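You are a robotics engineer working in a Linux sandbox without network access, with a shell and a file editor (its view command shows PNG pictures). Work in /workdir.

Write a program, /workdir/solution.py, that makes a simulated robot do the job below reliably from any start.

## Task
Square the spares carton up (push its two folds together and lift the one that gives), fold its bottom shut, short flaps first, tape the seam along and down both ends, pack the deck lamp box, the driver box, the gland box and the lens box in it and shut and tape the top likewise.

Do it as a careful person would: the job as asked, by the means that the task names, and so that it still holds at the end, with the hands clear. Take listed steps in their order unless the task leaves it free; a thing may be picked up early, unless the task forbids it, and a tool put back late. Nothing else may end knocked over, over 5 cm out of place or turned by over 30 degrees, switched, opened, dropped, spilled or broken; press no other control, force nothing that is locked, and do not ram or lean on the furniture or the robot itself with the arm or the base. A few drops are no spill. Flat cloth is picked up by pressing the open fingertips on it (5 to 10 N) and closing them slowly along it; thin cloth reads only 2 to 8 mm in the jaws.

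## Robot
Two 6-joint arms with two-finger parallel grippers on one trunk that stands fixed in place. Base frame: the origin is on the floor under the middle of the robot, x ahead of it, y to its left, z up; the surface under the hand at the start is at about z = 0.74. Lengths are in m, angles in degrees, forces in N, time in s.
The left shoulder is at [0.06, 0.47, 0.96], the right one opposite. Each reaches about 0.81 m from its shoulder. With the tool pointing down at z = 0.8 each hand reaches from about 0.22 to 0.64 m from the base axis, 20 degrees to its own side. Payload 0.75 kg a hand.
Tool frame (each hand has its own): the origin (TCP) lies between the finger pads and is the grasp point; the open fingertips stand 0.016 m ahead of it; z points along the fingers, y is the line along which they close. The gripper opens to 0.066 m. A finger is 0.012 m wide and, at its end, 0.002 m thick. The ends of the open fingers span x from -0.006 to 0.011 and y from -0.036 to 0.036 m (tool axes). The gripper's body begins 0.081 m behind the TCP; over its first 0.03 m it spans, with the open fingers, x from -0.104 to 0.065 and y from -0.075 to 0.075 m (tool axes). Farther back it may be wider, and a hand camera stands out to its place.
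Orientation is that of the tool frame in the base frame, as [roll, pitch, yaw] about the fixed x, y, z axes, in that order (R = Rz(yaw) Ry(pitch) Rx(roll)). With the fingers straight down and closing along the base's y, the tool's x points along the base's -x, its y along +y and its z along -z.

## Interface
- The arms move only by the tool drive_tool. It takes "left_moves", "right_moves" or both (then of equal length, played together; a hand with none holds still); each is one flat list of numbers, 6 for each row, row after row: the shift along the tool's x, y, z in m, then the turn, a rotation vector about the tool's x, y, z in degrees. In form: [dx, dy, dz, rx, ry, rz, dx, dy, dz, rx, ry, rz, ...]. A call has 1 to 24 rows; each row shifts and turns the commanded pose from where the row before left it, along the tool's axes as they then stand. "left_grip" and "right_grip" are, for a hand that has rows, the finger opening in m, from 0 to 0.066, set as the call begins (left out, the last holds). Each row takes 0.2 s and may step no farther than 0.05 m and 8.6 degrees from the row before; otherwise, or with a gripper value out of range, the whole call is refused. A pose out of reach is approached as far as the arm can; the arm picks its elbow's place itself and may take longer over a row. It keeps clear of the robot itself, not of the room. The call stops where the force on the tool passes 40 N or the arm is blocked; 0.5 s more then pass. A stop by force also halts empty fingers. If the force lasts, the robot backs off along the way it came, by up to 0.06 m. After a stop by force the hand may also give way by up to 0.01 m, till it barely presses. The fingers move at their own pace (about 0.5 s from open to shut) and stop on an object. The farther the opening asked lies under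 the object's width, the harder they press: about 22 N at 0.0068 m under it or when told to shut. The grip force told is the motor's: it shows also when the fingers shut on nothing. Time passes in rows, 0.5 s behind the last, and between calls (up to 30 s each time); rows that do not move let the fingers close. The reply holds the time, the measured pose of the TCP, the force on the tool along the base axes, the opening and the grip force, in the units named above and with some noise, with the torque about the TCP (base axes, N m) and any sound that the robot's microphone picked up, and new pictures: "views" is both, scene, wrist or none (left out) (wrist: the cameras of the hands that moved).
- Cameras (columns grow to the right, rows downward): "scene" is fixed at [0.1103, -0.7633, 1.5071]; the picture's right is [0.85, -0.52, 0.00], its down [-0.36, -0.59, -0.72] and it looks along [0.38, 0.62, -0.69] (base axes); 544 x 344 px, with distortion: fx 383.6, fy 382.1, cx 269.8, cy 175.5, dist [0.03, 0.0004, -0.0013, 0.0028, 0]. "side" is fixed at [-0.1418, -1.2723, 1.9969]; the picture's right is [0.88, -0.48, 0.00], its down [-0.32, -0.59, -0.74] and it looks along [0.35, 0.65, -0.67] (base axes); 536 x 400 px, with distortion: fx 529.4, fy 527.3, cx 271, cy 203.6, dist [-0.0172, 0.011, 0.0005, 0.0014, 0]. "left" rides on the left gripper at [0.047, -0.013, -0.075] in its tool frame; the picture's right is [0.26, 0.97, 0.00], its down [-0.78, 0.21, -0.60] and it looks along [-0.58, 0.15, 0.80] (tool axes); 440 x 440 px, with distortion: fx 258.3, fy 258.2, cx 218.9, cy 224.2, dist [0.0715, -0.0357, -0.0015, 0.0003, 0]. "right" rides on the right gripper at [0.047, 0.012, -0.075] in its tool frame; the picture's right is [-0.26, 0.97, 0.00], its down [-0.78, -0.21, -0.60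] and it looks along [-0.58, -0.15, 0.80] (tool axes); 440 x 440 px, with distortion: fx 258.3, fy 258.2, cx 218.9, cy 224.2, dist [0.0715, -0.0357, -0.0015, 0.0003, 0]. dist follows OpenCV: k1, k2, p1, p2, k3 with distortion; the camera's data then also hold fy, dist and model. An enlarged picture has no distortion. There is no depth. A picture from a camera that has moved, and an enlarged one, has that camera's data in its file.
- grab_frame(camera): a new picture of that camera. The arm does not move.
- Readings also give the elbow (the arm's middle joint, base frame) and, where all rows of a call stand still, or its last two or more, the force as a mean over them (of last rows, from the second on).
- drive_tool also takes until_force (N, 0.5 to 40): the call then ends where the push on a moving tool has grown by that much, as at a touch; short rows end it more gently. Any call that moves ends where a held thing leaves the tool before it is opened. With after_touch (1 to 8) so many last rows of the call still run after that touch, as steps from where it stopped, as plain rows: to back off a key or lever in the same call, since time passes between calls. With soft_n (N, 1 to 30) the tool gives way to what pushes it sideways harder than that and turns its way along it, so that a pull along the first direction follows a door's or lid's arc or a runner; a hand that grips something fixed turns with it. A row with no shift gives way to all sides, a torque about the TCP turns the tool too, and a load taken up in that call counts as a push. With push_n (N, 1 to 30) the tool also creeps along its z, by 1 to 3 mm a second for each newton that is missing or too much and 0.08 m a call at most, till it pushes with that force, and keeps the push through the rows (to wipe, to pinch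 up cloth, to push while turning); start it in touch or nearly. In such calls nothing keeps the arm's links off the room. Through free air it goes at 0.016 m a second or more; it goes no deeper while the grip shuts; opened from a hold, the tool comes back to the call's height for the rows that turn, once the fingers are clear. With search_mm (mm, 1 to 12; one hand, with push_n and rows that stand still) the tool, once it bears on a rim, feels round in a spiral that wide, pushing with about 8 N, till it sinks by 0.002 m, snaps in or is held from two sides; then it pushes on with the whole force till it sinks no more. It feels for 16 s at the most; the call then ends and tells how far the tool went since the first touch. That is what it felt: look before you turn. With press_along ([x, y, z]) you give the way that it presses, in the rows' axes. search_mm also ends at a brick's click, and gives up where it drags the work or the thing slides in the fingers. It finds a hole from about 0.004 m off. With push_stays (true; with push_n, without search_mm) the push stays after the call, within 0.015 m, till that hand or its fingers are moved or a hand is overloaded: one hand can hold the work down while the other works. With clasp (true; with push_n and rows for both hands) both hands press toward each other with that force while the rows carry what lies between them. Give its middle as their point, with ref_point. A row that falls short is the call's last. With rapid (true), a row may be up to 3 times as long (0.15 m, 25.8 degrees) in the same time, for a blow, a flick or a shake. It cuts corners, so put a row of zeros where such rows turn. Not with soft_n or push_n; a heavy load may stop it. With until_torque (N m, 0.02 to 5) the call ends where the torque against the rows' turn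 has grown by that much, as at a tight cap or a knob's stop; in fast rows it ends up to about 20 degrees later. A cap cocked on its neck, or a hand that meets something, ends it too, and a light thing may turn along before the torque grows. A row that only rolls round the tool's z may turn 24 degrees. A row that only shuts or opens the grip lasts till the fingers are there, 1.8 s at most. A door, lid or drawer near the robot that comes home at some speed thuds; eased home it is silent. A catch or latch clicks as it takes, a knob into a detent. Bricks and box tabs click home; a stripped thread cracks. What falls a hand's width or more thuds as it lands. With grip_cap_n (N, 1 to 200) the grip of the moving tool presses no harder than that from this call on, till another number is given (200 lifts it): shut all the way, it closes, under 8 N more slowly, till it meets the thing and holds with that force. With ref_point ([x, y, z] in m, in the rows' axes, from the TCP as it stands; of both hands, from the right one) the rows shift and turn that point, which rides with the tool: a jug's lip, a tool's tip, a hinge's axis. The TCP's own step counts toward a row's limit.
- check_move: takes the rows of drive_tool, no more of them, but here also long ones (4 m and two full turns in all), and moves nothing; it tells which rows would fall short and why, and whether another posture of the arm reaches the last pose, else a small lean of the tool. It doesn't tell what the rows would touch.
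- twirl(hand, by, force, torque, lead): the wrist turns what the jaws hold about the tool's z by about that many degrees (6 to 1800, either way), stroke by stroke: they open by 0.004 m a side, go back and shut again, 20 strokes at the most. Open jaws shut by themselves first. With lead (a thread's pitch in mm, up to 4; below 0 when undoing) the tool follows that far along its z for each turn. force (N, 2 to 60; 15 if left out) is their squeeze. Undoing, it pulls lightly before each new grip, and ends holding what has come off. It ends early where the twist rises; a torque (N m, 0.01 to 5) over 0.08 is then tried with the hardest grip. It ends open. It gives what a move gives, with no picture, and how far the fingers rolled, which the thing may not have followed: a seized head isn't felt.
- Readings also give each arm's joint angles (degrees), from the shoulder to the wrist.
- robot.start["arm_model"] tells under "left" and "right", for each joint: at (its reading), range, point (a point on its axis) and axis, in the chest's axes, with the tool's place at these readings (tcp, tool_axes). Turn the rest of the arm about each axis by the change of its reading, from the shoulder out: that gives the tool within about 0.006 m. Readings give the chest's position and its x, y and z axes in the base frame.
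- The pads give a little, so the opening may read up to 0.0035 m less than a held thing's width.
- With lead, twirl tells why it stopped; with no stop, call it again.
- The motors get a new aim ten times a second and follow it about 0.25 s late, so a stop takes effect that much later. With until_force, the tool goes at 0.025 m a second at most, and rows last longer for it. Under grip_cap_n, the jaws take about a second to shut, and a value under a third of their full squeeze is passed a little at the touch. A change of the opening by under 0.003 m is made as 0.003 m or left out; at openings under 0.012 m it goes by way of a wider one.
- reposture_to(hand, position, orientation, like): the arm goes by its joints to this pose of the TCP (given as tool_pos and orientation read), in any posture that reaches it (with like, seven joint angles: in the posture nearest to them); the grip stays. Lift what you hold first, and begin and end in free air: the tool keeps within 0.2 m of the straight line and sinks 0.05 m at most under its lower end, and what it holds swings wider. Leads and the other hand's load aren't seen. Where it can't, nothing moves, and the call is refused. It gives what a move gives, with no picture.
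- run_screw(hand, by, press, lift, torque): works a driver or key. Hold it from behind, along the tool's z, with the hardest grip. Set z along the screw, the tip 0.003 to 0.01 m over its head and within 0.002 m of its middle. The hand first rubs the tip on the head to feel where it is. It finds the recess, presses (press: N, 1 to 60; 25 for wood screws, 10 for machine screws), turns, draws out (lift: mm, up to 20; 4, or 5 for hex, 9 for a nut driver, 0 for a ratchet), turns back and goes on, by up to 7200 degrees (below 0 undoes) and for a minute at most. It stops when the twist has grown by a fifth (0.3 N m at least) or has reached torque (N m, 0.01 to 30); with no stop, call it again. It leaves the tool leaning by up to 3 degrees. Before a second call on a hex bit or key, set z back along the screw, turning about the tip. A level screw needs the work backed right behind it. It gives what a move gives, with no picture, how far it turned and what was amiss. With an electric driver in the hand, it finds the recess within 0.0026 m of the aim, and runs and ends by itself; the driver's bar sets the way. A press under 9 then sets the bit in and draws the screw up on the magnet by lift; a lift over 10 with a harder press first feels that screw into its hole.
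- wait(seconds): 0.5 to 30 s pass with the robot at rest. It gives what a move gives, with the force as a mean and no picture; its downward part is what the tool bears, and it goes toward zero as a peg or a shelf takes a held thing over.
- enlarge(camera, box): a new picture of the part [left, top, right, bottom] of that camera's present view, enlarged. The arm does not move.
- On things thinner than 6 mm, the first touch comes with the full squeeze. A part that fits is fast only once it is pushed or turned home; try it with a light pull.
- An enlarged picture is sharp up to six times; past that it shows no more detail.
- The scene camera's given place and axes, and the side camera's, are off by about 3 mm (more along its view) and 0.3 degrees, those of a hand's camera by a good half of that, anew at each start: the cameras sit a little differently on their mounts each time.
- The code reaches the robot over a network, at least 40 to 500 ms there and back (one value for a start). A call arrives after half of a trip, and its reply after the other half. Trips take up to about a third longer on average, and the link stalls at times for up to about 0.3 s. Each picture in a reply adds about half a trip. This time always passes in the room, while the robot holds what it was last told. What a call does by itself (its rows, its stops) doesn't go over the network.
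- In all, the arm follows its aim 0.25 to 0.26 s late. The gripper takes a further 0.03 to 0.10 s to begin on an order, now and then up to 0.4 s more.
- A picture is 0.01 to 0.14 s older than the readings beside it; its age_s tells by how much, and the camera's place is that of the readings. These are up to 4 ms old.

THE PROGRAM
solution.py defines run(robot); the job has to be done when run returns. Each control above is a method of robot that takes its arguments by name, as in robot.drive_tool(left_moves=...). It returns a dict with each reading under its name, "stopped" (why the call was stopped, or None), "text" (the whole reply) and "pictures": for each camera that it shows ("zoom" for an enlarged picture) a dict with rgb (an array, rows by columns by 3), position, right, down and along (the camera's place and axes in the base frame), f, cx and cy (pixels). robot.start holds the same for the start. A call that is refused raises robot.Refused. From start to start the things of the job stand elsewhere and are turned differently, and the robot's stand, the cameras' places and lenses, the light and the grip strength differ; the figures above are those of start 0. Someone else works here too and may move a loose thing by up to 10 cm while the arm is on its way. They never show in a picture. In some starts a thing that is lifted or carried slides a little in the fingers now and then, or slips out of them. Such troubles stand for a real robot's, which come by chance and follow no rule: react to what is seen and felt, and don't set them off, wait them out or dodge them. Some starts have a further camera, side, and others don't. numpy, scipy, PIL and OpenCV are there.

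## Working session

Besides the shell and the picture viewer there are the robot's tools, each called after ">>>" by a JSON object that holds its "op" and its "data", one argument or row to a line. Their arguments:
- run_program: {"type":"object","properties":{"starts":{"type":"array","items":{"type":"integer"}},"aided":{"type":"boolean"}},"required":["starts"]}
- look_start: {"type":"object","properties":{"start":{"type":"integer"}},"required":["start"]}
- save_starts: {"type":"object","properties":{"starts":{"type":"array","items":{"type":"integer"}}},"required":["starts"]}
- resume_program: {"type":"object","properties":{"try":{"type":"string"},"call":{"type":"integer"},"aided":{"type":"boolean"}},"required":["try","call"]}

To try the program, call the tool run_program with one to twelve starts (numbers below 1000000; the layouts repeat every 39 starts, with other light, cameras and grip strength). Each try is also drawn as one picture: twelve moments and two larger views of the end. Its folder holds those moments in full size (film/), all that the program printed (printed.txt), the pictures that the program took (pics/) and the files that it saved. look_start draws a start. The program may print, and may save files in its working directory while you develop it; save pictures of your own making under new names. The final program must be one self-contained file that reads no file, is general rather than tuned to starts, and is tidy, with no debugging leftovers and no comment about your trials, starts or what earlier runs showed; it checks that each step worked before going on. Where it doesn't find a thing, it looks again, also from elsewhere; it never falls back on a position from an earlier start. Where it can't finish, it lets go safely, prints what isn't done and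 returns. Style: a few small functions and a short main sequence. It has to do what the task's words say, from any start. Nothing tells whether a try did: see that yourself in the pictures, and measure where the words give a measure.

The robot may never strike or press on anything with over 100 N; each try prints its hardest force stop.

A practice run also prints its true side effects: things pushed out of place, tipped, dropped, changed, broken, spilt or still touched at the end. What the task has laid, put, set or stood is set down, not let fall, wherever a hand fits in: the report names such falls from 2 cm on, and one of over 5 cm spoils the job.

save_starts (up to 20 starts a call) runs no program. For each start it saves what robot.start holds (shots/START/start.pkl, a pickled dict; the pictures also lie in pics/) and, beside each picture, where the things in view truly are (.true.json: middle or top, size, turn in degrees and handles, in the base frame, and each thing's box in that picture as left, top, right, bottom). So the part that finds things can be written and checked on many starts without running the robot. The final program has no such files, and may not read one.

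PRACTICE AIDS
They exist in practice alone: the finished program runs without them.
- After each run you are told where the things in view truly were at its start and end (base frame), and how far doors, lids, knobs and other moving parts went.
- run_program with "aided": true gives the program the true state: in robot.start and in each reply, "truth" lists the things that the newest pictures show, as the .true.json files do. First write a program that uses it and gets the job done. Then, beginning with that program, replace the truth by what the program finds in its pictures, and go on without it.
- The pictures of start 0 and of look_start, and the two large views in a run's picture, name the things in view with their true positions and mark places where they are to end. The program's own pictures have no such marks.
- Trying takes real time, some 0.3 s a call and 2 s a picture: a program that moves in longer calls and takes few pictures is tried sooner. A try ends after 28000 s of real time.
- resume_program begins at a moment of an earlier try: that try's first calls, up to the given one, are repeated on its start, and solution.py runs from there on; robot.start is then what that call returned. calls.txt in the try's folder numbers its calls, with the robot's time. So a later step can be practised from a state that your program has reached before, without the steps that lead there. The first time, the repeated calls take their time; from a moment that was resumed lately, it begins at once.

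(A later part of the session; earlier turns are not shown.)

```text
truly, at the start (base frame, m): spares carton middle [0.447, -0.157, 0.742], turned -83.0 degrees; deck lamp box middle [0.496, 0.138, 0.761], turned 96.0 degrees; spares carton inside top [0.403, -0.162, 0.818], turned -83.0 degrees; driver box middle [0.637, 0.247, 0.755], turned 37.0 degrees; gland box middle [0.405, 0.18, 0.756], turned -146.0 degrees; lens box middle [0.511, 0.032, 0.753], turned -110.0 degrees; spares carton front bottom flap middle [0.359, -0.168, 0.742], turned to 0.0 degrees (shut 90.0, open 0.0); spares carton left bottom flap middle [0.359, -0.133, 0.748], turned to 0.0 degrees (shut 90.0, open 0.0); spares carton back bottom flap middle [0.377, -0.317, 0.751], turned to 0.0 degrees (shut 90.0, open 0.0); spares carton left wall middle [0.443, -0.122, 0.748], turned to 2.0 degrees (shut 90.0, open 0.0); spares carton back wall middle [0.466, -0.306, 0.751], turned to 178.0 degrees (shut 90.0, open 0.0); spares carton right bottom flap middle [0.386, -0.351, 0.744], turned to -0.0 degrees (shut 90.0, open 0.0); spares carton right wall middle [0.47, -0.341, 0.744], turned to 2.0 degrees (shut 90.0, open 0.0); spares carton left top flap middle [0.527, -0.112, 0.748], turned to 0.0 degrees (shut 90.0, open 0.0); spares carton front top flap middle [0.535, -0.146, 0.742], turned to 0.0 degrees (shut 90.0, open 0.0); spares carton back top flap middle [0.554, -0.295, 0.751], turned to 0.0 degrees (shut 90.0, open 0.0)
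truly, at the end (base frame, m): spares carton middle [0.438, -0.077, 0.792], turned -54.0 degrees; deck lamp box middle [0.33, -0.131, 0.767], turned -142.0 degrees; spares carton inside top [0.376, -0.121, 0.748], turned -54.0 degrees; driver box middle [0.443, -0.182, 0.762], turned 37.0 degrees; gland box middle [0.384, -0.083, 0.762], turned -54.0 degrees; lens box middle [0.408, -0.137, 0.759], turned 36.0 degrees; spares carton right top flap middle [0.419, -0.185, 0.839], turned to 90.3 degrees (shut 90.0, open 0.0); spares carton left top flap middle [0.336, -0.063, 0.838], turned to 92.1 degrees (shut 90.0, open 0.0); spares carton left wall middle [0.312, -0.033, 0.792], turned to 87.5 degrees (shut 90.0, open 0.0); spares carton right wall middle [0.442, -0.215, 0.792], turned to 87.5 degrees (shut 90.0, open 0.0); spares carton back top flap middle [0.348, -0.149, 0.843], turned to 89.9 degrees (shut 90.0, open 0.0); red tape gun middle [0.574, -0.51, 0.769], turned 21.0 degrees; spares carton front top flap middle [0.407, -0.099, 0.843], turned to 90.3 degrees (shut 90.0, open 0.0); spares carton right bottom flap middle [0.419, -0.185, 0.745], turned to 89.7 degrees (shut 90.0, open 0.0); spares carton left bottom flap middle [0.336, -0.063, 0.745], turned to 89.7 degrees (shut 90.0, open 0.0); spares carton back wall middle [0.317, -0.171, 0.792], turned to 92.5 degrees (shut 90.0, open 0.0)
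truly, parts that move: spares carton front bottom flap turns from 90 (shut) to 0 (open) degrees: 0 at the start, 0 to 90.3 on the way, 90 at the end; spares carton left bottom flap turns from 90 (shut) to 0 (open) degrees: 0 at the start, -11.8 to 147.3 on the way, 89.7 at the end; spares carton back bottom flap turns from 90 (shut) to 0 (open) degrees: 0 at the start, 0 to 90.4 on the way, 90 at the end; spares carton left wall turns from 90 (shut) to 0 (open) degrees: 2 at the start, 2 to 135 on the way, 87.5 at the end; spares carton back wall turns from 90 (shut) to 0 (open) degrees: 178 at the start, 45 to 178 on the way, 92.5 at the end; spares carton right bottom flap turns from 90 (shut) to 0 (open) degrees: -0 at the start, -11.5 to 153.3 on the way, 89.7 at the end; spares carton right wall turns from 90 (shut) to 0 (open) degrees: 2 at the start, 2 to 135 on the way, 87.5 at the end; spares carton left top flap turns from 90 (shut) to 0 (open) degrees: 0 at the start, -12.6 to 152.3 on the way, 92.1 at the end
Broke off: the fingers missed the gland box.
Done: squaring the carton up.
Done: shutting its bottom.
Done: taping its bottom.
Broke off: a move was cut short (stopped in row 5 (left hand): the held thing left the tool; the commanded pose is now the measured one).
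Done: packing the boxes.
Done: shutting its top.
Done: taping its top.

start 1066: the program ran to its end; ended at 1146 s after 606 calls; force stops 0; side effects: none; picture: runs/096_start1066/film.png
truly, at the start (base frame, m): deck lamp box middle [0.461, 0.046, 0.761], turned 52.0 degrees; spares carton inside top [0.411, -0.157, 0.818], turned -104.0 degrees; driver box middle [0.534, 0.143, 0.755], turned 24.0 degrees; gland box middle [0.43, 0.14, 0.756], turned -88.0 degrees; lens box middle [0.658, 0.187, 0.753], turned -123.0 degrees; spares carton back wall middle [0.417, -0.313, 0.751], turned to 178.0 degrees (shut 90.0, open 0.0); spares carton back bottom flap middle [0.331, -0.291, 0.751], turned to 0.0 degrees (shut 90.0, open 0.0); spares carton right wall middle [0.408, -0.347, 0.744], turned to 2.0 degrees (shut 90.0, open 0.0); spares carton right bottom flap middle [0.326, -0.326, 0.744], turned to -0.0 degrees (shut 90.0, open 0.0); spares carton front bottom flap middle [0.368, -0.146, 0.742], turned to 0.0 degrees (shut 90.0, open 0.0); spares carton back top flap middle [0.503, -0.335, 0.751], turned to 0.0 degrees (shut 90.0, open 0.0); spares carton left wall middle [0.463, -0.134, 0.748], turned to 2.0 degrees (shut 90.0, open 0.0); spares carton left bottom flap middle [0.381, -0.113, 0.748], turned to 0.0 degrees (shut 90.0, open 0.0); spares carton right top flap middle [0.491, -0.368, 0.744], turned to -0.0 degrees (shut 90.0, open 0.0); spares carton front top flap middle [0.54, -0.19, 0.742], turned to 0.0 degrees (shut 90.0, open 0.0); spares carton left top flap middle [0.545, -0.155, 0.748], turned to 0.0 degrees (shut 90.0, open 0.0)
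truly, at the end (base frame, m): spares carton middle [0.448, -0.083, 0.792], turned -57.0 degrees; deck lamp box middle [0.343, -0.131, 0.767], turned -146.0 degrees; spares carton inside top [0.384, -0.126, 0.748], turned -57.0 degrees; driver box middle [0.451, -0.186, 0.762], turned 33.0 degrees; gland box middle [0.396, -0.087, 0.762], turned -57.0 degrees; lens box middle [0.42, -0.14, 0.759], turned -146.0 degrees; spares carton left top flap middle [0.347, -0.066, 0.838], turned to 91.3 degrees (shut 90.0, open 0.0); spares carton right top flap middle [0.426, -0.191, 0.839], turned to 90.2 degrees (shut 90.0, open 0.0); spares carton left wall middle [0.324, -0.035, 0.792], turned to 87.5 degrees (shut 90.0, open 0.0); spares carton right wall middle [0.448, -0.222, 0.792], turned to 87.5 degrees (shut 90.0, open 0.0); red tape gun middle [0.506, -0.529, 0.769], turned 9.0 degrees; spares carton front top flap middle [0.417, -0.104, 0.843], turned to 90.3 degrees (shut 90.0, open 0.0); spares carton back top flap middle [0.356, -0.152, 0.843], turned to 90.0 degrees (shut 90.0, open 0.0); spares carton left bottom flap middle [0.347, -0.066, 0.745], turned to 89.7 degrees (shut 90.0, open 0.0); spares carton right bottom flap middle [0.426, -0.191, 0.745], turned to 89.7 degrees (shut 90.0, open 0.0); spares carton back wall middle [0.324, -0.173, 0.792], turned to 92.5 degrees (shut 90.0, open 0.0)
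truly, parts that move: spares carton back wall turns from 90 (shut) to 0 (open) degrees: 178 at the start, 45 to 178 on the way, 92.5 at the end; spares carton back bottom flap turns from 90 (shut) to 0 (open) degrees: 0 at the start, 0 to 90.4 on the way, 90 at the end; spares carton right wall turns from 90 (shut) to 0 (open) degrees: 2 at the start, 2 to 135 on the way, 87.5 at the end; spares carton right bottom flap turns from 90 (shut) to 0 (open) degrees: -0 at the start, -10.7 to 153.2 on the way, 89.7 at the end; spares carton front bottom flap turns from 90 (shut) to 0 (open) degrees: 0 at the start, 0 to 90.3 on the way, 90 at the end; spares carton back top flap turns from 90 (shut) to 0 (open) degrees: 0 at the start, -0.4 to 90.3 on the way, 90 at the end; spares carton left wall turns from 90 (shut) to 0 (open) degrees: 2 at the start, 2 to 135 on the way, 87.5 at the end; spares carton left bottom flap turns from 90 (shut) to 0 (open) degrees: 0 at the start, -10.5 to 147.3 on the way, 89.7 at the end
Broke off: a move was cut short (stopped in row 3 (left hand): the held thing left the tool; the commanded pose is now the measured one).
Done: squaring the carton up.
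Done: shutting its bottom.
Broke off: a move was cut short (stopped in row 6 (right hand): the held thing left the tool; the commanded pose is now the measured one).
Done: taping its bottom.
Done: packing the boxes.
Done: shutting its top.
Done: taping its top.

start 1079: the program ran to its end; ended at 1074 s after 586 calls; force stops 0; side effects: none; picture: runs/096_start1079/film.png
truly, at the start (base frame, m): spares carton middle [0.273, -0.207, 0.742], turned -85.0 degrees; deck lamp box middle [0.318, 0.05, 0.761], turned 29.0 degrees; spares carton inside top [0.228, -0.21, 0.818], turned -85.0 degrees; driver box middle [0.52, 0.09, 0.755], turned -2.0 degrees; gland box middle [0.232, 0.228, 0.756], turned -76.0 degrees; lens box middle [0.444, 0.016, 0.753], turned -167.0 degrees; spares carton back wall middle [0.285, -0.356, 0.751], turned to 178.0 degrees (shut 90.0, open 0.0); spares carton back top flap middle [0.374, -0.349, 0.751], turned to 0.0 degrees (shut 90.0, open 0.0); spares carton front top flap middle [0.361, -0.199, 0.742], turned to 0.0 degrees (shut 90.0, open 0.0); spares carton back bottom flap middle [0.197, -0.363, 0.751], turned to 0.0 degrees (shut 90.0, open 0.0); spares carton left wall middle [0.27, -0.172, 0.748], turned to 2.0 degrees (shut 90.0, open 0.0); spares carton left top flap middle [0.355, -0.165, 0.748], turned to 0.0 degrees (shut 90.0, open 0.0); leaflet middle [0.56, -0.253, 0.873], turned -97.0 degrees; spares carton front bottom flap middle [0.184, -0.214, 0.742], turned to 0.0 degrees (shut 90.0, open 0.0); spares carton left bottom flap middle [0.185, -0.179, 0.748], turned to 0.0 degrees (shut 90.0, open 0.0); red tape gun middle [0.407, -0.575, 0.769], turned 8.0 degrees
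truly, at the end (base frame, m): spares carton middle [0.383, -0.105, 0.792], turned -64.0 degrees; deck lamp box middle [0.274, -0.137, 0.767], turned -152.0 degrees; spares carton inside top [0.314, -0.138, 0.748], turned -64.0 degrees; driver box middle [0.384, -0.203, 0.762], turned 28.0 degrees; gland box middle [0.337, -0.098, 0.762], turned 116.0 degrees; lens box middle [0.355, -0.154, 0.759], turned -152.0 degrees; spares carton left top flap middle [0.285, -0.074, 0.838], turned to 91.7 degrees (shut 90.0, open 0.0); spares carton right top flap middle [0.346, -0.208, 0.839], turned to 90.1 degrees (shut 90.0, open 0.0); spares carton left wall middle [0.266, -0.041, 0.792], turned to 87.5 degrees (shut 90.0, open 0.0); spares carton right wall middle [0.364, -0.242, 0.792], turned to 87.5 degrees (shut 90.0, open 0.0); spares carton front top flap middle [0.349, -0.121, 0.843], turned to 90.3 degrees (shut 90.0, open 0.0); spares carton back top flap middle [0.282, -0.161, 0.843], turned to 90.0 degrees (shut 90.0, open 0.0); red tape gun middle [0.409, -0.577, 0.769], turned 6.0 degrees; leaflet middle [0.592, -0.239, 0.873], turned -89.0 degrees; spares carton left bottom flap middle [0.285, -0.074, 0.745], turned to 89.7 degrees (shut 90.0, open 0.0); spares carton back wall middle [0.248, -0.178, 0.792], turned to 92.5 degrees (shut 90.0, open 0.0)
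truly, parts that move: spares carton back wall turns from 90 (shut) to 0 (open) degrees: 178 at the start, 45 to 178 on the way, 92.5 at the end; spares carton back top flap turns from 90 (shut) to 0 (open) degrees: 0 at the start, -0.7 to 90.3 on the way, 90 at the end; spares carton front top flap turns from 90 (shut) to 0 (open) degrees: 0 at the start, -2 to 90.4 on the way, 90.3 at the end; spares carton back bottom flap turns from 90 (shut) to 0 (open) degrees: 0 at the start, 0 to 90.4 on the way, 90 at the end; spares carton left wall turns from 90 (shut) to 0 (open) degrees: 2 at the start, 2 to 135 on the way, 87.5 at the end; spares carton left top flap turns from 90 (shut) to 0 (open) degrees: 0 at the start, -11.5 to 151.9 on the way, 91.7 at the end; spares carton front bottom flap turns from 90 (shut) to 0 (open) degrees: 0 at the start, 0 to 90.4 on the way, 90 at the end; spares carton left bottom flap turns from 90 (shut) to 0 (open) degrees: 0 at the start, -13.1 to 151.9 on the way, 89.7 at the end
Done: squaring the carton up.
Done: shutting its bottom.
Done: taping its bottom.
Broke off: a move was cut short (out of reach).
Done: packing the boxes.
Done: shutting its top.
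Broke off: a move was cut short (stopped in row 5 (right hand): the held thing left the tool; the commanded pose is now the measured one).
Done: taping its top.

start 1071: the program ran to its end; ended at 1103 s after 614 calls; force stops 0; side effects: none; picture: runs/096_start1071/film.png
truly, at the start (base frame, m): spares carton middle [0.272, -0.229, 0.742], turned -87.0 degrees; deck lamp box middle [0.364, -0.045, 0.761], turned -86.0 degrees; spares carton inside top [0.228, -0.232, 0.818], turned -87.0 degrees; driver box middle [0.327, 0.072, 0.755], turned 25.0 degrees; gland box middle [0.392, 0.168, 0.756], turned 170.0 degrees; lens box middle [0.528, 0.045, 0.753], turned -59.0 degrees; spares carton back top flap middle [0.369, -0.374, 0.751], turned to 0.0 degrees (shut 90.0, open 0.0); spares carton right top flap middle [0.367, -0.409, 0.744], turned to -0.0 degrees (shut 90.0, open 0.0); spares carton back wall middle [0.281, -0.379, 0.751], turned to 178.0 degrees (shut 90.0, open 0.0); spares carton right wall middle [0.283, -0.414, 0.744], turned to 2.0 degrees (shut 90.0, open 0.0); red tape gun middle [0.384, -0.612, 0.769], turned -9.0 degrees; spares carton back bottom flap middle [0.192, -0.384, 0.751], turned to 0.0 degrees (shut 90.0, open 0.0); spares carton right bottom flap middle [0.198, -0.419, 0.744], turned to -0.0 degrees (shut 90.0, open 0.0); leaflet middle [0.593, -0.267, 0.873], turned -92.0 degrees; spares carton front top flap middle [0.361, -0.224, 0.742], turned to 0.0 degrees (shut 90.0, open 0.0); spares carton left top flap middle [0.355, -0.189, 0.748], turned to 0.0 degrees (shut 90.0, open 0.0)
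truly, at the end (base frame, m): spares carton middle [0.391, -0.103, 0.792], turned -63.0 degrees; deck lamp box middle [0.277, -0.143, 0.767], turned 120.0 degrees; spares carton inside top [0.322, -0.138, 0.748], turned -63.0 degrees; driver box middle [0.388, -0.204, 0.762], turned 30.0 degrees; gland box middle [0.345, -0.101, 0.762], turned -61.0 degrees; lens box middle [0.363, -0.154, 0.759], turned 28.0 degrees; spares carton left top flap middle [0.292, -0.075, 0.838], turned to 91.7 degrees (shut 90.0, open 0.0); spares carton right top flap middle [0.356, -0.207, 0.839], turned to 90.2 degrees (shut 90.0, open 0.0); spares carton left wall middle [0.273, -0.042, 0.792], turned to 87.5 degrees (shut 90.0, open 0.0); spares carton right wall middle [0.375, -0.241, 0.792], turned to 87.5 degrees (shut 90.0, open 0.0); leaflet middle [0.593, -0.267, 0.873], turned -92.0 degrees; spares carton front top flap middle [0.357, -0.121, 0.843], turned to 90.3 degrees (shut 90.0, open 0.0); spares carton back top flap middle [0.291, -0.161, 0.843], turned to 89.4 degrees (shut 90.0, open 0.0); spares carton left bottom flap middle [0.292, -0.075, 0.745], turned to 89.7 degrees (shut 90.0, open 0.0); red tape gun middle [0.385, -0.621, 0.769], turned -10.0 degrees; spares carton back wall middle [0.257, -0.179, 0.792], turned to 92.5 degrees (shut 90.0, open 0.0)
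truly, parts that move: spares carton back top flap turns from 90 (shut) to 0 (open) degrees: 0 at the start, -1 to 90.2 on the way, 89.4 at the end; spares carton right top flap turns from 90 (shut) to 0 (open) degrees: -0 at the start, -10 to 143.6 on the way, 90.2 at the end; spares carton back wall turns from 90 (shut) to 0 (open) degrees: 178 at the start, 45 to 178 on the way, 92.5 at the end; spares carton right wall turns from 90 (shut) to 0 (open) degrees: 2 at the start, 2 to 135 on the way, 87.5 at the end; spares carton back bottom flap turns from 90 (shut) to 0 (open) degrees: 0 at the start, 0 to 90.3 on the way, 90 at the end; spares carton right bottom flap turns from 90 (shut) to 0 (open) degrees: -0 at the start, -10.7 to 147.5 on the way, 89.7 at the end; spares carton front top flap turns from 90 (shut) to 0 (open) degrees: 0 at the start, -1 to 90.4 on the way, 90.3 at the end; spares carton left top flap turns from 90 (shut) to 0 (open) degrees: 0 at the start, -10.9 to 152 on the way, 91.7 at the end
Done: squaring the carton up.
Done: shutting its bottom.
Done: taping its bottom.
Done: packing the boxes.
Done: shutting its top.
Done: taping its top.

start 1060: the program ran to its end; ended at 972 s after 565 calls; force stops 0; side effects: none; picture: runs/096_start1060/film.png
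truly, at the start (base frame, m): spares carton middle [0.497, -0.298, 0.742], turned -75.0 degrees; deck lamp box middle [0.387, -0.071, 0.761], turned -25.0 degrees; spares carton inside top [0.454, -0.309, 0.818], turned -75.0 degrees; driver box middle [0.601, 0.068, 0.755], turned 116.0 degrees; gland box middle [0.497, 0.003, 0.756], turned -151.0 degrees; lens box middle [0.612, -0.073, 0.753], turned -120.0 degrees; spares carton front bottom flap middle [0.411, -0.321, 0.742], turned to 0.0 degrees (shut 90.0, open 0.0); spares carton left bottom flap middle [0.406, -0.286, 0.748], turned to 0.0 degrees (shut 90.0, open 0.0); spares carton back bottom flap middle [0.45, -0.466, 0.751], turned to 0.0 degrees (shut 90.0, open 0.0); spares carton left wall middle [0.488, -0.264, 0.748], turned to 2.0 degrees (shut 90.0, open 0.0); spares carton back wall middle [0.536, -0.443, 0.751], turned to 178.0 degrees (shut 90.0, open 0.0); spares carton right bottom flap middle [0.463, -0.499, 0.744], turned to -0.0 degrees (shut 90.0, open 0.0); spares carton right wall middle [0.545, -0.477, 0.744], turned to 2.0 degrees (shut 90.0, open 0.0); spares carton front top flap middle [0.583, -0.275, 0.742], turned to 0.0 degrees (shut 90.0, open 0.0); spares carton left top flap middle [0.57, -0.242, 0.748], turned to 0.0 degrees (shut 90.0, open 0.0); spares carton back top flap middle [0.621, -0.42, 0.751], turned to 0.0 degrees (shut 90.0, open 0.0)
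truly, at the end (base frame, m): spares carton middle [0.416, -0.092, 0.792], turned -60.0 degrees; deck lamp box middle [0.304, -0.134, 0.767], turned 121.0 degrees; spares carton inside top [0.35, -0.131, 0.748], turned -60.0 degrees; driver box middle [0.42, -0.193, 0.762], turned -148.0 degrees; gland box middle [0.365, -0.093, 0.762], turned -59.0 degrees; lens box middle [0.386, -0.148, 0.759], turned 31.0 degrees; spares carton left top flap middle [0.315, -0.069, 0.838], turned to 91.2 degrees (shut 90.0, open 0.0); spares carton right top flap middle [0.387, -0.197, 0.839], turned to 90.3 degrees (shut 90.0, open 0.0); spares carton left wall middle [0.294, -0.037, 0.792], turned to 87.9 degrees (shut 90.0, open 0.0); spares carton right wall middle [0.408, -0.23, 0.792], turned to 87.9 degrees (shut 90.0, open 0.0); spares carton back top flap middle [0.319, -0.155, 0.843], turned to 90.0 degrees (shut 90.0, open 0.0); spares carton front top flap middle [0.383, -0.111, 0.843], turned to 90.3 degrees (shut 90.0, open 0.0); spares carton left bottom flap middle [0.315, -0.069, 0.745], turned to 89.7 degrees (shut 90.0, open 0.0); spares carton back wall middle [0.286, -0.174, 0.792], turned to 92.1 degrees (shut 90.0, open 0.0); leaflet middle [0.778, -0.327, 0.873], turned -89.0 degrees; spares carton back bottom flap middle [0.319, -0.155, 0.742], turned to 90.0 degrees (shut 90.0, open 0.0)
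truly, parts that move: spares carton front bottom flap turns from 90 (shut) to 0 (open) degrees: 0 at the start, 0 to 90.3 on the way, 90 at the end; spares carton left bottom flap turns from 90 (shut) to 0 (open) degrees: 0 at the start, -11.1 to 146.2 on the way, 89.7 at the end; spares carton back bottom flap turns from 90 (shut) to 0 (open) degrees: 0 at the start, 0 to 90.4 on the way, 90 at the end; spares carton left wall turns from 90 (shut) to 0 (open) degrees: 2 at the start, 2 to 135 on the way, 87.9 at the end; spares carton back wall turns from 90 (shut) to 0 (open) degrees: 178 at the start, 45 to 178 on the way, 92.1 at the end; spares carton right bottom flap turns from 90 (shut) to 0 (open) degrees: -0 at the start, -10.8 to 154.2 on the way, 89.7 at the end; spares carton right wall turns from 90 (shut) to 0 (open) degrees: 2 at the start, 2 to 135 on the way, 87.9 at the end; spares carton front top flap turns from 90 (shut) to 0 (open) degrees: 0 at the start, 0 to 90.4 on the way, 90.3 at the end
Done: squaring the carton up.
Done: shutting its bottom.
Done: taping its bottom.
Done: packing the boxes.
Done: shutting its top.
Done: taping its top.

start 1080: the program ran to its end; ended at 1475 s after 860 calls; force stops 0; side effects: none; picture: runs/096_start1080/film.png
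truly, at the start (base frame, m): spares carton middle [0.465, -0.226, 0.742], turned -119.0 degrees; deck lamp box middle [0.609, -0.085, 0.761], turned 168.0 degrees; spares carton inside top [0.426, -0.204, 0.818], turned -119.0 degrees; driver box middle [0.578, 0.134, 0.755], turned -122.0 degrees; gland box middle [0.41, 0.1, 0.756], turned 121.0 degrees; lens box middle [0.528, 0.02, 0.753], turned 178.0 degrees; spares carton back bottom flap middle [0.315, -0.314, 0.751], turned to 0.0 degrees (shut 90.0, open 0.0); spares carton back wall middle [0.393, -0.357, 0.751], turned to 178.0 degrees (shut 90.0, open 0.0); spares carton right bottom flap middle [0.301, -0.347, 0.744], turned to -0.0 degrees (shut 90.0, open 0.0); spares carton front bottom flap middle [0.387, -0.183, 0.742], turned to 0.0 degrees (shut 90.0, open 0.0); spares carton left bottom flap middle [0.408, -0.154, 0.748], turned to 0.0 degrees (shut 90.0, open 0.0); spares carton right wall middle [0.376, -0.388, 0.744], turned to 2.0 degrees (shut 90.0, open 0.0); spares carton left wall middle [0.482, -0.195, 0.748], turned to 2.0 degrees (shut 90.0, open 0.0); spares carton back top flap middle [0.471, -0.4, 0.751], turned to 0.0 degrees (shut 90.0, open 0.0); spares carton right top flap middle [0.45, -0.429, 0.744], turned to -0.0 degrees (shut 90.0, open 0.0); spares carton front top flap middle [0.543, -0.269, 0.742], turned to 0.0 degrees (shut 90.0, open 0.0)
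truly, at the end (base frame, m): spares carton middle [0.429, -0.083, 0.792], turned -60.0 degrees; deck lamp box middle [0.321, -0.128, 0.767], turned -59.0 degrees; spares carton inside top [0.363, -0.122, 0.748], turned -60.0 degrees; driver box middle [0.428, -0.187, 0.762], turned 33.0 degrees; gland box middle [0.377, -0.084, 0.762], turned 120.0 degrees; lens box middle [0.4, -0.139, 0.759], turned -149.0 degrees; spares carton left top flap middle [0.328, -0.061, 0.839], turned to 90.2 degrees (shut 90.0, open 0.0); spares carton right top flap middle [0.401, -0.189, 0.839], turned to 90.0 degrees (shut 90.0, open 0.0); spares carton left wall middle [0.308, -0.029, 0.792], turned to 87.5 degrees (shut 90.0, open 0.0); spares carton right wall middle [0.421, -0.221, 0.792], turned to 87.5 degrees (shut 90.0, open 0.0); spares carton back top flap middle [0.333, -0.147, 0.843], turned to 89.9 degrees (shut 90.0, open 0.0); spares carton front top flap middle [0.396, -0.103, 0.843], turned to 90.3 degrees (shut 90.0, open 0.0); red tape gun middle [0.501, -0.579, 0.769], turned 10.0 degrees; spares carton left bottom flap middle [0.328, -0.061, 0.745], turned to 89.7 degrees (shut 90.0, open 0.0); spares carton back wall middle [0.3, -0.167, 0.792], turned to 92.5 degrees (shut 90.0, open 0.0); spares carton back bottom flap middle [0.333, -0.147, 0.742], turned to 90.0 degrees (shut 90.0, open 0.0)
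truly, parts that move: spares carton back bottom flap turns from 90 (shut) to 0 (open) degrees: 0 at the start, 0 to 90.4 on the way, 90 at the end; spares carton back wall turns from 90 (shut) to 0 (open) degrees: 178 at the start, 45 to 178 on the way, 92.5 at the end; spares carton right bottom flap turns from 90 (shut) to 0 (open) degrees: -0 at the start, -10.3 to 151.9 on the way, 89.7 at the end; spares carton front bottom flap turns from 90 (shut) to 0 (open) degrees: 0 at the start, 0 to 90.3 on the way, 90 at the end; spares carton left bottom flap turns from 90 (shut) to 0 (open) degrees: 0 at the start, -9.7 to 147.2 on the way, 89.7 at the end; spares carton right wall turns from 90 (shut) to 0 (open) degrees: 2 at the start, 2 to 135 on the way, 87.5 at the end; spares carton left wall turns from 90 (shut) to 0 (open) degrees: 2 at the start, 2 to 135 on the way, 87.5 at the end; spares carton back top flap turns from 90 (shut) to 0 (open) degrees: 0 at the start, 0 to 90.3 on the way, 89.9 at the end
Done: squaring the carton up.
Done: shutting its bottom.
Broke off: a move was cut short (stopped in row 11 (right hand): the held thing left the tool; the commanded pose is now the measured one).
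Done: taping its bottom.
Broke off: a move was cut short (stopped in row 5 (left hand): the held thing left the tool; the commanded pose is now the measured one).
Done: packing the boxes.
Done: shutting its top.
Broke off: a move was cut short (stopped (right hand): the held thing left the tool; the commanded pose is now the measured one).
Broke off: a move was cut short (stopped in row 9 (right hand): the held thing left the tool; the commanded pose is now the measured one).
Done: taping its top.

start 1054: the program ran to its end; ended at 1021 s after 583 calls; force stops 0; side effects: none; picture: runs/096_start1054/film.png
truly, at the start (base frame, m): spares carton middle [0.388, -0.267, 0.742], turned -105.0 degrees; deck lamp box middle [0.549, 0.063, 0.761], turned -144.0 degrees; spares carton inside top [0.345, -0.256, 0.818], turned -105.0 degrees; driver box middle [0.302, -0.028, 0.755], turned -78.0 degrees; gland box middle [0.535, -0.132, 0.756], turned 13.0 degrees; lens box middle [0.433, 0.011, 0.753], turned 122.0 degrees; spares carton left bottom flap middle [0.315, -0.212, 0.748], turned to 0.0 degrees (shut 90.0, open 0.0); spares carton front bottom flap middle [0.302, -0.244, 0.742], turned to 0.0 degrees (shut 90.0, open 0.0); spares carton left wall middle [0.397, -0.234, 0.748], turned to 2.0 degrees (shut 90.0, open 0.0); spares carton back wall middle [0.349, -0.412, 0.751], turned to 178.0 degrees (shut 90.0, open 0.0); spares carton back bottom flap middle [0.264, -0.389, 0.751], turned to 0.0 degrees (shut 90.0, open 0.0); spares carton right wall middle [0.34, -0.446, 0.744], turned to 2.0 degrees (shut 90.0, open 0.0); spares carton back top flap middle [0.435, -0.435, 0.751], turned to 0.0 degrees (shut 90.0, open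 0.0); spares carton right bottom flap middle [0.258, -0.424, 0.744], turned to -0.0 degrees (shut 90.0, open 0.0); spares carton right top flap middle [0.422, -0.468, 0.744], turned to -0.0 degrees (shut 90.0, open 0.0); spares carton front top flap middle [0.474, -0.29, 0.742], turned to 0.0 degrees (shut 90.0, open 0.0)
truly, at the end (base frame, m): spares carton middle [0.385, -0.114, 0.792], turned -66.0 degrees; deck lamp box middle [0.275, -0.143, 0.767], turned 24.0 degrees; spares carton inside top [0.315, -0.145, 0.748], turned -66.0 degrees; driver box middle [0.37, -0.217, 0.762], turned 25.0 degrees; gland box middle [0.329, -0.11, 0.762], turned 115.0 degrees; lens box middle [0.345, -0.166, 0.759], turned -156.0 degrees; spares carton left top flap middle [0.287, -0.079, 0.839], turned to 90.0 degrees (shut 90.0, open 0.0); spares carton right top flap middle [0.345, -0.214, 0.839], turned to 90.0 degrees (shut 90.0, open 0.0); spares carton left wall middle [0.27, -0.044, 0.792], turned to 88.4 degrees (shut 90.0, open 0.0); spares carton right wall middle [0.361, -0.249, 0.792], turned to 88.4 degrees (shut 90.0, open 0.0); spares carton front top flap middle [0.35, -0.129, 0.843], turned to 90.3 degrees (shut 90.0, open 0.0); spares carton back top flap middle [0.281, -0.164, 0.843], turned to 90.0 degrees (shut 90.0, open 0.0); spares carton left bottom flap middle [0.287, -0.079, 0.745], turned to 89.7 degrees (shut 90.0, open 0.0); spares carton back wall middle [0.246, -0.179, 0.792], turned to 91.6 degrees (shut 90.0, open 0.0); red tape gun middle [0.372, -0.675, 0.769], turned 16.0 degrees; leaflet middle [0.697, -0.286, 0.873], turned -91.0 degrees
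truly, parts that move: spares carton left bottom flap turns from 90 (shut) to 0 (open) degrees: 0 at the start, -9.9 to 147.1 on the way, 89.7 at the end; spares carton front bottom flap turns from 90 (shut) to 0 (open) degrees: 0 at the start, 0 to 90.4 on the way, 90 at the end; spares carton left wall turns from 90 (shut) to 0 (open) degrees: 2 at the start, 2 to 135 on the way, 88.4 at the end; spares carton back wall turns from 90 (shut) to 0 (open) degrees: 178 at the start, 45 to 178 on the way, 91.6 at the end; spares carton back bottom flap turns from 90 (shut) to 0 (open) degrees: 0 at the start, 0 to 90.4 on the way, 90 at the end; spares carton right wall turns from 90 (shut) to 0 (open) degrees: 2 at the start, 2 to 135 on the way, 88.4 at the end; spares carton back top flap turns from 90 (shut) to 0 (open) degrees: 0 at the start, -0.3 to 90.3 on the way, 90 at the end; spares carton right bottom flap turns from 90 (shut) to 0 (open) degrees: -0 at the start, -10 to 151.4 on the way, 89.7 at the end
Broke off: the fingers missed the deck lamp box.
Done: squaring the carton up.
Done: shutting its bottom.
Done: taping its bottom.
Done: packing the boxes.
Done: shutting its top.
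Done: taping its top.
```

```bash
cd /workdir; ls runs | tail -15; cat runs/096_start1084/printed.txt; echo ------; cat runs/096_start1088/printed.txt; wc -l dev/*.py | tail -30
```

```text
095_start25
095_start5
095_start8
096_start1054
096_start1060
096_start1066
096_start1071
096_start1079
096_start1080
096_start1081
096_start1083
096_start1084
096_start1085
096_start1086
096_start1088
Done: squaring the carton up.
Done: shutting its bottom.
Broke off: a move was cut short (stopped in row 5 (right hand): the held thing left the tool; the commanded pose is now the measured one).
Done: taping its bottom.
Broke off: a move was cut short (out of reach).
Done: packing the boxes.
Done: shutting its top.
Broke off: the tape didn't take.
Broke off: a move was cut short (stopped in row 6 (right hand): the held thing left the tool; the commanded pose is now the measured one).
Broke off: a move was cut short (out of reach).
Broke off: a move was cut short (out of reach).
Broke off: a move was cut short (out of reach).
Broke off: a move was cut short (out of reach).
Broke off: a move was cut short (out of reach).
Broke off: a move was cut short (out of reach).
Broke off: a move was cut short (out of reach).
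Broke off: a move was cut short (out of reach).
Broke off: a move was cut short (out of reach).
Gave up: the tape gun couldn't be picked up. Not done: taping its top.
------
Broke off: the fingers missed the driver box.
Done: squaring the carton up.
Done: shutting its bottom.
Done: taping its bottom.
Done: packing the boxes.
Done: shutting its top.
Broke off: the tape didn't take.
Gave up: the seam couldn't be taped. Not done: taping its top.
   182 dev/job_093.py
   189 dev/job_094.py
    67 dev/kin.py
    36 dev/lab.py
    30 dev/lay.py
     6 dev/looks.py
    30 dev/main.py
   442 dev/old_steps.py
   169 dev/sight.py
   165 dev/sight_082.py
   539 dev/steps.py
   343 dev/steps_070.py
   397 dev/steps_072.py
   403 dev/steps_074.py
   433 dev/steps_076.py
   449 dev/steps_078.py
   497 dev/steps_082.py
   500 dev/steps_087.py
   505 dev/steps_090.py
   514 dev/steps_093.py
   530 dev/steps_094.py
   140 dev/survey.py
   141 dev/survey_082.py
    63 dev/things.py
    61 dev/things_078.py
    61 dev/things_082.py
    63 dev/things_093.py
    63 dev/things_094.py
    22 dev/vis.py
 16955 total
```

```bash
cd /workdir; cat dev/job.py dev/main.py
```

```text
# ----------------------------------------------------------------- the job

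def draw_back(rig):
    """Loosen the empty hands, and take both back and up."""
    for hand in HANDS:
        if not rig.holds(hand):
            rig.release(hand, min(rig.width(hand) + 0.012, OPEN))
    for hand in HANDS:
        point, axes = rig.at(hand)
        with suppress(Failed):
            if point[2] < 1.05:
                back = (point - 0.03 * axes[:, 2], axes)
                rig.move(**{hand: [drawn_in(hand, up(back, height)) for height in (0, 0.15)]}, step=0.02)


def clear_hands(rig):
    """Draw the hands back, and put what they still hold where it was taken from."""
    for _ in range(3):
        draw_back(rig)
        with suppress(Failed):
            if rig.holds("left"):
                set_box_down(rig, rig.arms["left"].taken_from)
            if rig.holds("right"):
                return_gun(rig)
            return
    raise Failed("what a hand holds couldn't be put back")


def tried(rig, step, *arguments):
    """What the step gives; None, and the hands clear, if it broke off."""
    try:
        return step(rig, *arguments)
    except Failed as trouble:
        print(f"Broke off: {trouble}.")
        clear_hands(rig)
        return None


def park_boxes(rig, places):
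    """Clear the table's middle; the boxes are looked for anew after any trouble, and at the end."""
    for _ in range(10):
        boxes = find_boxes(rig, BOXES)
        waiting = [name for name in boxes if boxes[name][1] < PARKING_Y - 0.035]
        if not waiting:
            return
        for name in sorted(waiting, key=lambda name: (not surely_reached(box_grasps, name, boxes[name]), -boxes[name][1])):
            boxes[name] = tried(rig, park, name, boxes, places)
            if boxes[name] is None:
                break
    raise Failed("the boxes couldn't be put aside")


def open_up(rig, flat, place):
    carton = flat
    for _ in range(8):
        if carton.shear < -75:
            carton = flat = see_flat(rig, flat)
            if not flat.near(place, (0.014, 0.025, 7)):
                tried(rig, drag_flat, flat, place)
                flat = Carton(LYING, *place, -90)
                continue
        tried(rig, square_up, carton)
        carton = see_carton(rig, *[Carton(LYING, *carton.place, shear) for shear in (0, -40, -70, -86)])
        if abs(carton.shear) < 12:
            return carton
    raise Failed("the carton couldn't be squared up")


def turn_over(rig, carton, *places):
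    """Give the carton a quarter turn for each place."""
    first = carton.stance
    for _ in range(len(places) + 3):
        place = places[carton.stance - first]
        tried(rig, tumble, carton, place)
        carton = see_carton(rig, Carton(carton.stance + 1, *place), carton)
        if carton.stance == first + len(places):
            return carton
    raise Failed("the carton couldn't be turned over")


def bring(rig, carton, place, slack=1):
    """Slide the carton to the place; each try aims off by what the last one missed."""
    goal, close = place, vec(0.012, 0.02, 3)
    for tries in range(6):
        if carton.near(place, (slack + tries / 6) * close):
            return carton
        tried(rig, slide if max(carton.flaps[:2]) < 20 else slide_by_corners, carton, goal)
        carton = see_carton(rig, Carton(carton.stance, *goal, 0, *carton.flaps), carton)
        goal = place + np.clip(goal - carton.place, -1.5 * close, 1.5 * close)
    raise Failed("the carton couldn't be slid into place")


def fold_shut(rig, carton, place):
    """Fold the short flaps, then the long ones, till those lean in far enough for one hand to hold them both."""
    for tries in range(8):
        *short, far, near = carton.flaps
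        if min(far, near) > 42 - tries:
            return bring(rig, carton, place, 1.6)
        carton = bring(rig, carton, place, 2 if max(short) > 20 else 1)
        if min(short) < 65 and max(far, near) < 20:
            angles = (88, 0) if tried(rig, fold_short_flaps, carton) else (40, 0)
            expected = [carton.folded(angle, far, near) for angle in angles]
        elif near <= 42 - tries:
            angles = (50, near) if tried(rig, fold_long_flap, carton, "right") else (near, 25, 50)
            expected = [carton.folded(88, far, angle) for angle in angles]
        else:
            angles = (50, far) if tried(rig, fold_long_flap, carton, "left") else (far, 25, 50)
            expected = [carton.folded(88, angle, near) for angle in angles]
        carton = see_carton(rig, *expected)
    raise Failed("the flaps couldn't be folded shut")


def hold_gun(rig, homes):
    """Take the gun up; one that has fallen badly is first fetched home and turned onto its side plate."""
    misses = 0
    for _ in range(10):
        place = find_gun(rig)
        if homes and (place is None or misses > 1):
            tried(rig, fetch_gun, homes[0])
            misses = 0
        elif place is not None:
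            tried(rig, take_gun, place, homes)
            misses += 1
        if rig.holds("right"):
            return
    raise Failed("the tape gun couldn't be picked up")


def tidy_gun(rig, homes):
    """See that the gun lies where it was found."""
    for _ in range(4):
        place = find_gun(rig)
        if place is not None and steps_between(on_gun(place), homes[0], 0.022, 13) == 1:
            return
        hold_gun(rig, homes)
        tried(rig, return_gun)
    raise Failed("the tape gun couldn't be put back")


def tape(rig, carton, place):
    homes = []
    for _ in range(5):
        hold_gun(rig, homes)
        tried(rig, lay_tape, carton)
        tidy_gun(rig, homes)
        carton = see_carton(rig, carton.folded(88, 90, 90), carton.folded(88, 48, 48))
        if is_taped(rig, carton):
            return carton
        carton = fold_shut(rig, carton, place)
    raise Failed("the seam couldn't be taped")


def pack_box(rig, name, waiting, carton, places):
    """Pack a box, if it is found on the table. One that lies badly for that is first stood by the left arm,
    and one that was missed twice is drawn clear of its neighbours, with the carton out of the way."""
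    misses = 0
    for _ in range(9):
        rig.go_home("right")
        place = find_boxes(rig, [name], carton).get(name)
        if place is None:
            break
        ready = misses < 2 and surely_reached(packing_grasps, name, place)
        carton = bring(rig, carton, *((places.packing, 1.3) if ready else (places.taping, 2)))
        rig.go_home("right")
        if ready:
            packed, carton = tried(rig, pack, name, place, carton), see_carton(rig, carton)
            if packed:
                break
        elif misses < 2:
            tried(rig, park, name, {name: place} | find_boxes(rig, waiting, carton), places)
        else:
            tried(rig, drag_box, name, place)
        misses = misses + 1 if ready else 0
    return carton


def pack_boxes(rig, carton, places):
    missing = list(BOXES)
    for _ in range(3):
        for i, name in enumerate(missing):
            carton = pack_box(rig, name, missing[i:], carton, places)
        rig.go_home("right")
        inside = boxes_inside(rig, carton)
        missing = [name for name in BOXES if name not in inside]
        if not missing:
            return carton
    raise Failed(f"the {' and the '.join(missing)} couldn't be packed")


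PARTS = ("squaring the carton up", "shutting its bottom", "taping its bottom", "packing the boxes",
         "shutting its top", "taping its top")


def job(rig):
    """The whole job; yields after each of its parts."""
    flat = Carton(LYING, *calibrate(rig) + (0, 0, 90), -90)
    places = Places(find_table_edge(rig))
    park_boxes(rig, places)
    yield (carton := open_up(rig, flat, places.squaring))
    carton = turn_over(rig, carton, places.bottom_up)
    yield (carton := fold_shut(rig, carton, places.taping))
    yield (carton := tape(rig, carton, places.taping))
    carton = turn_over(rig, bring(rig, carton, places.taping, 3), places.on_side, places.upright)
    yield (carton := pack_boxes(rig, bring(rig, carton, places.packing), places))
    yield (carton := fold_shut(rig, carton, places.taping))
    yield tape(rig, carton, places.taping)


def run(robot):
    rig, done = Rig(robot), 0
    try:
        for done, _ in enumerate(job(rig), 1):
            print(f"Done: {PARTS[done - 1]}.")
    except (Failed, robot.Refused) as trouble:
        print(f"Gave up: {trouble}. Not done: {', '.join(PARTS[done:])}.")
        with suppress(Failed, robot.Refused):
            clear_hands(rig)
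```

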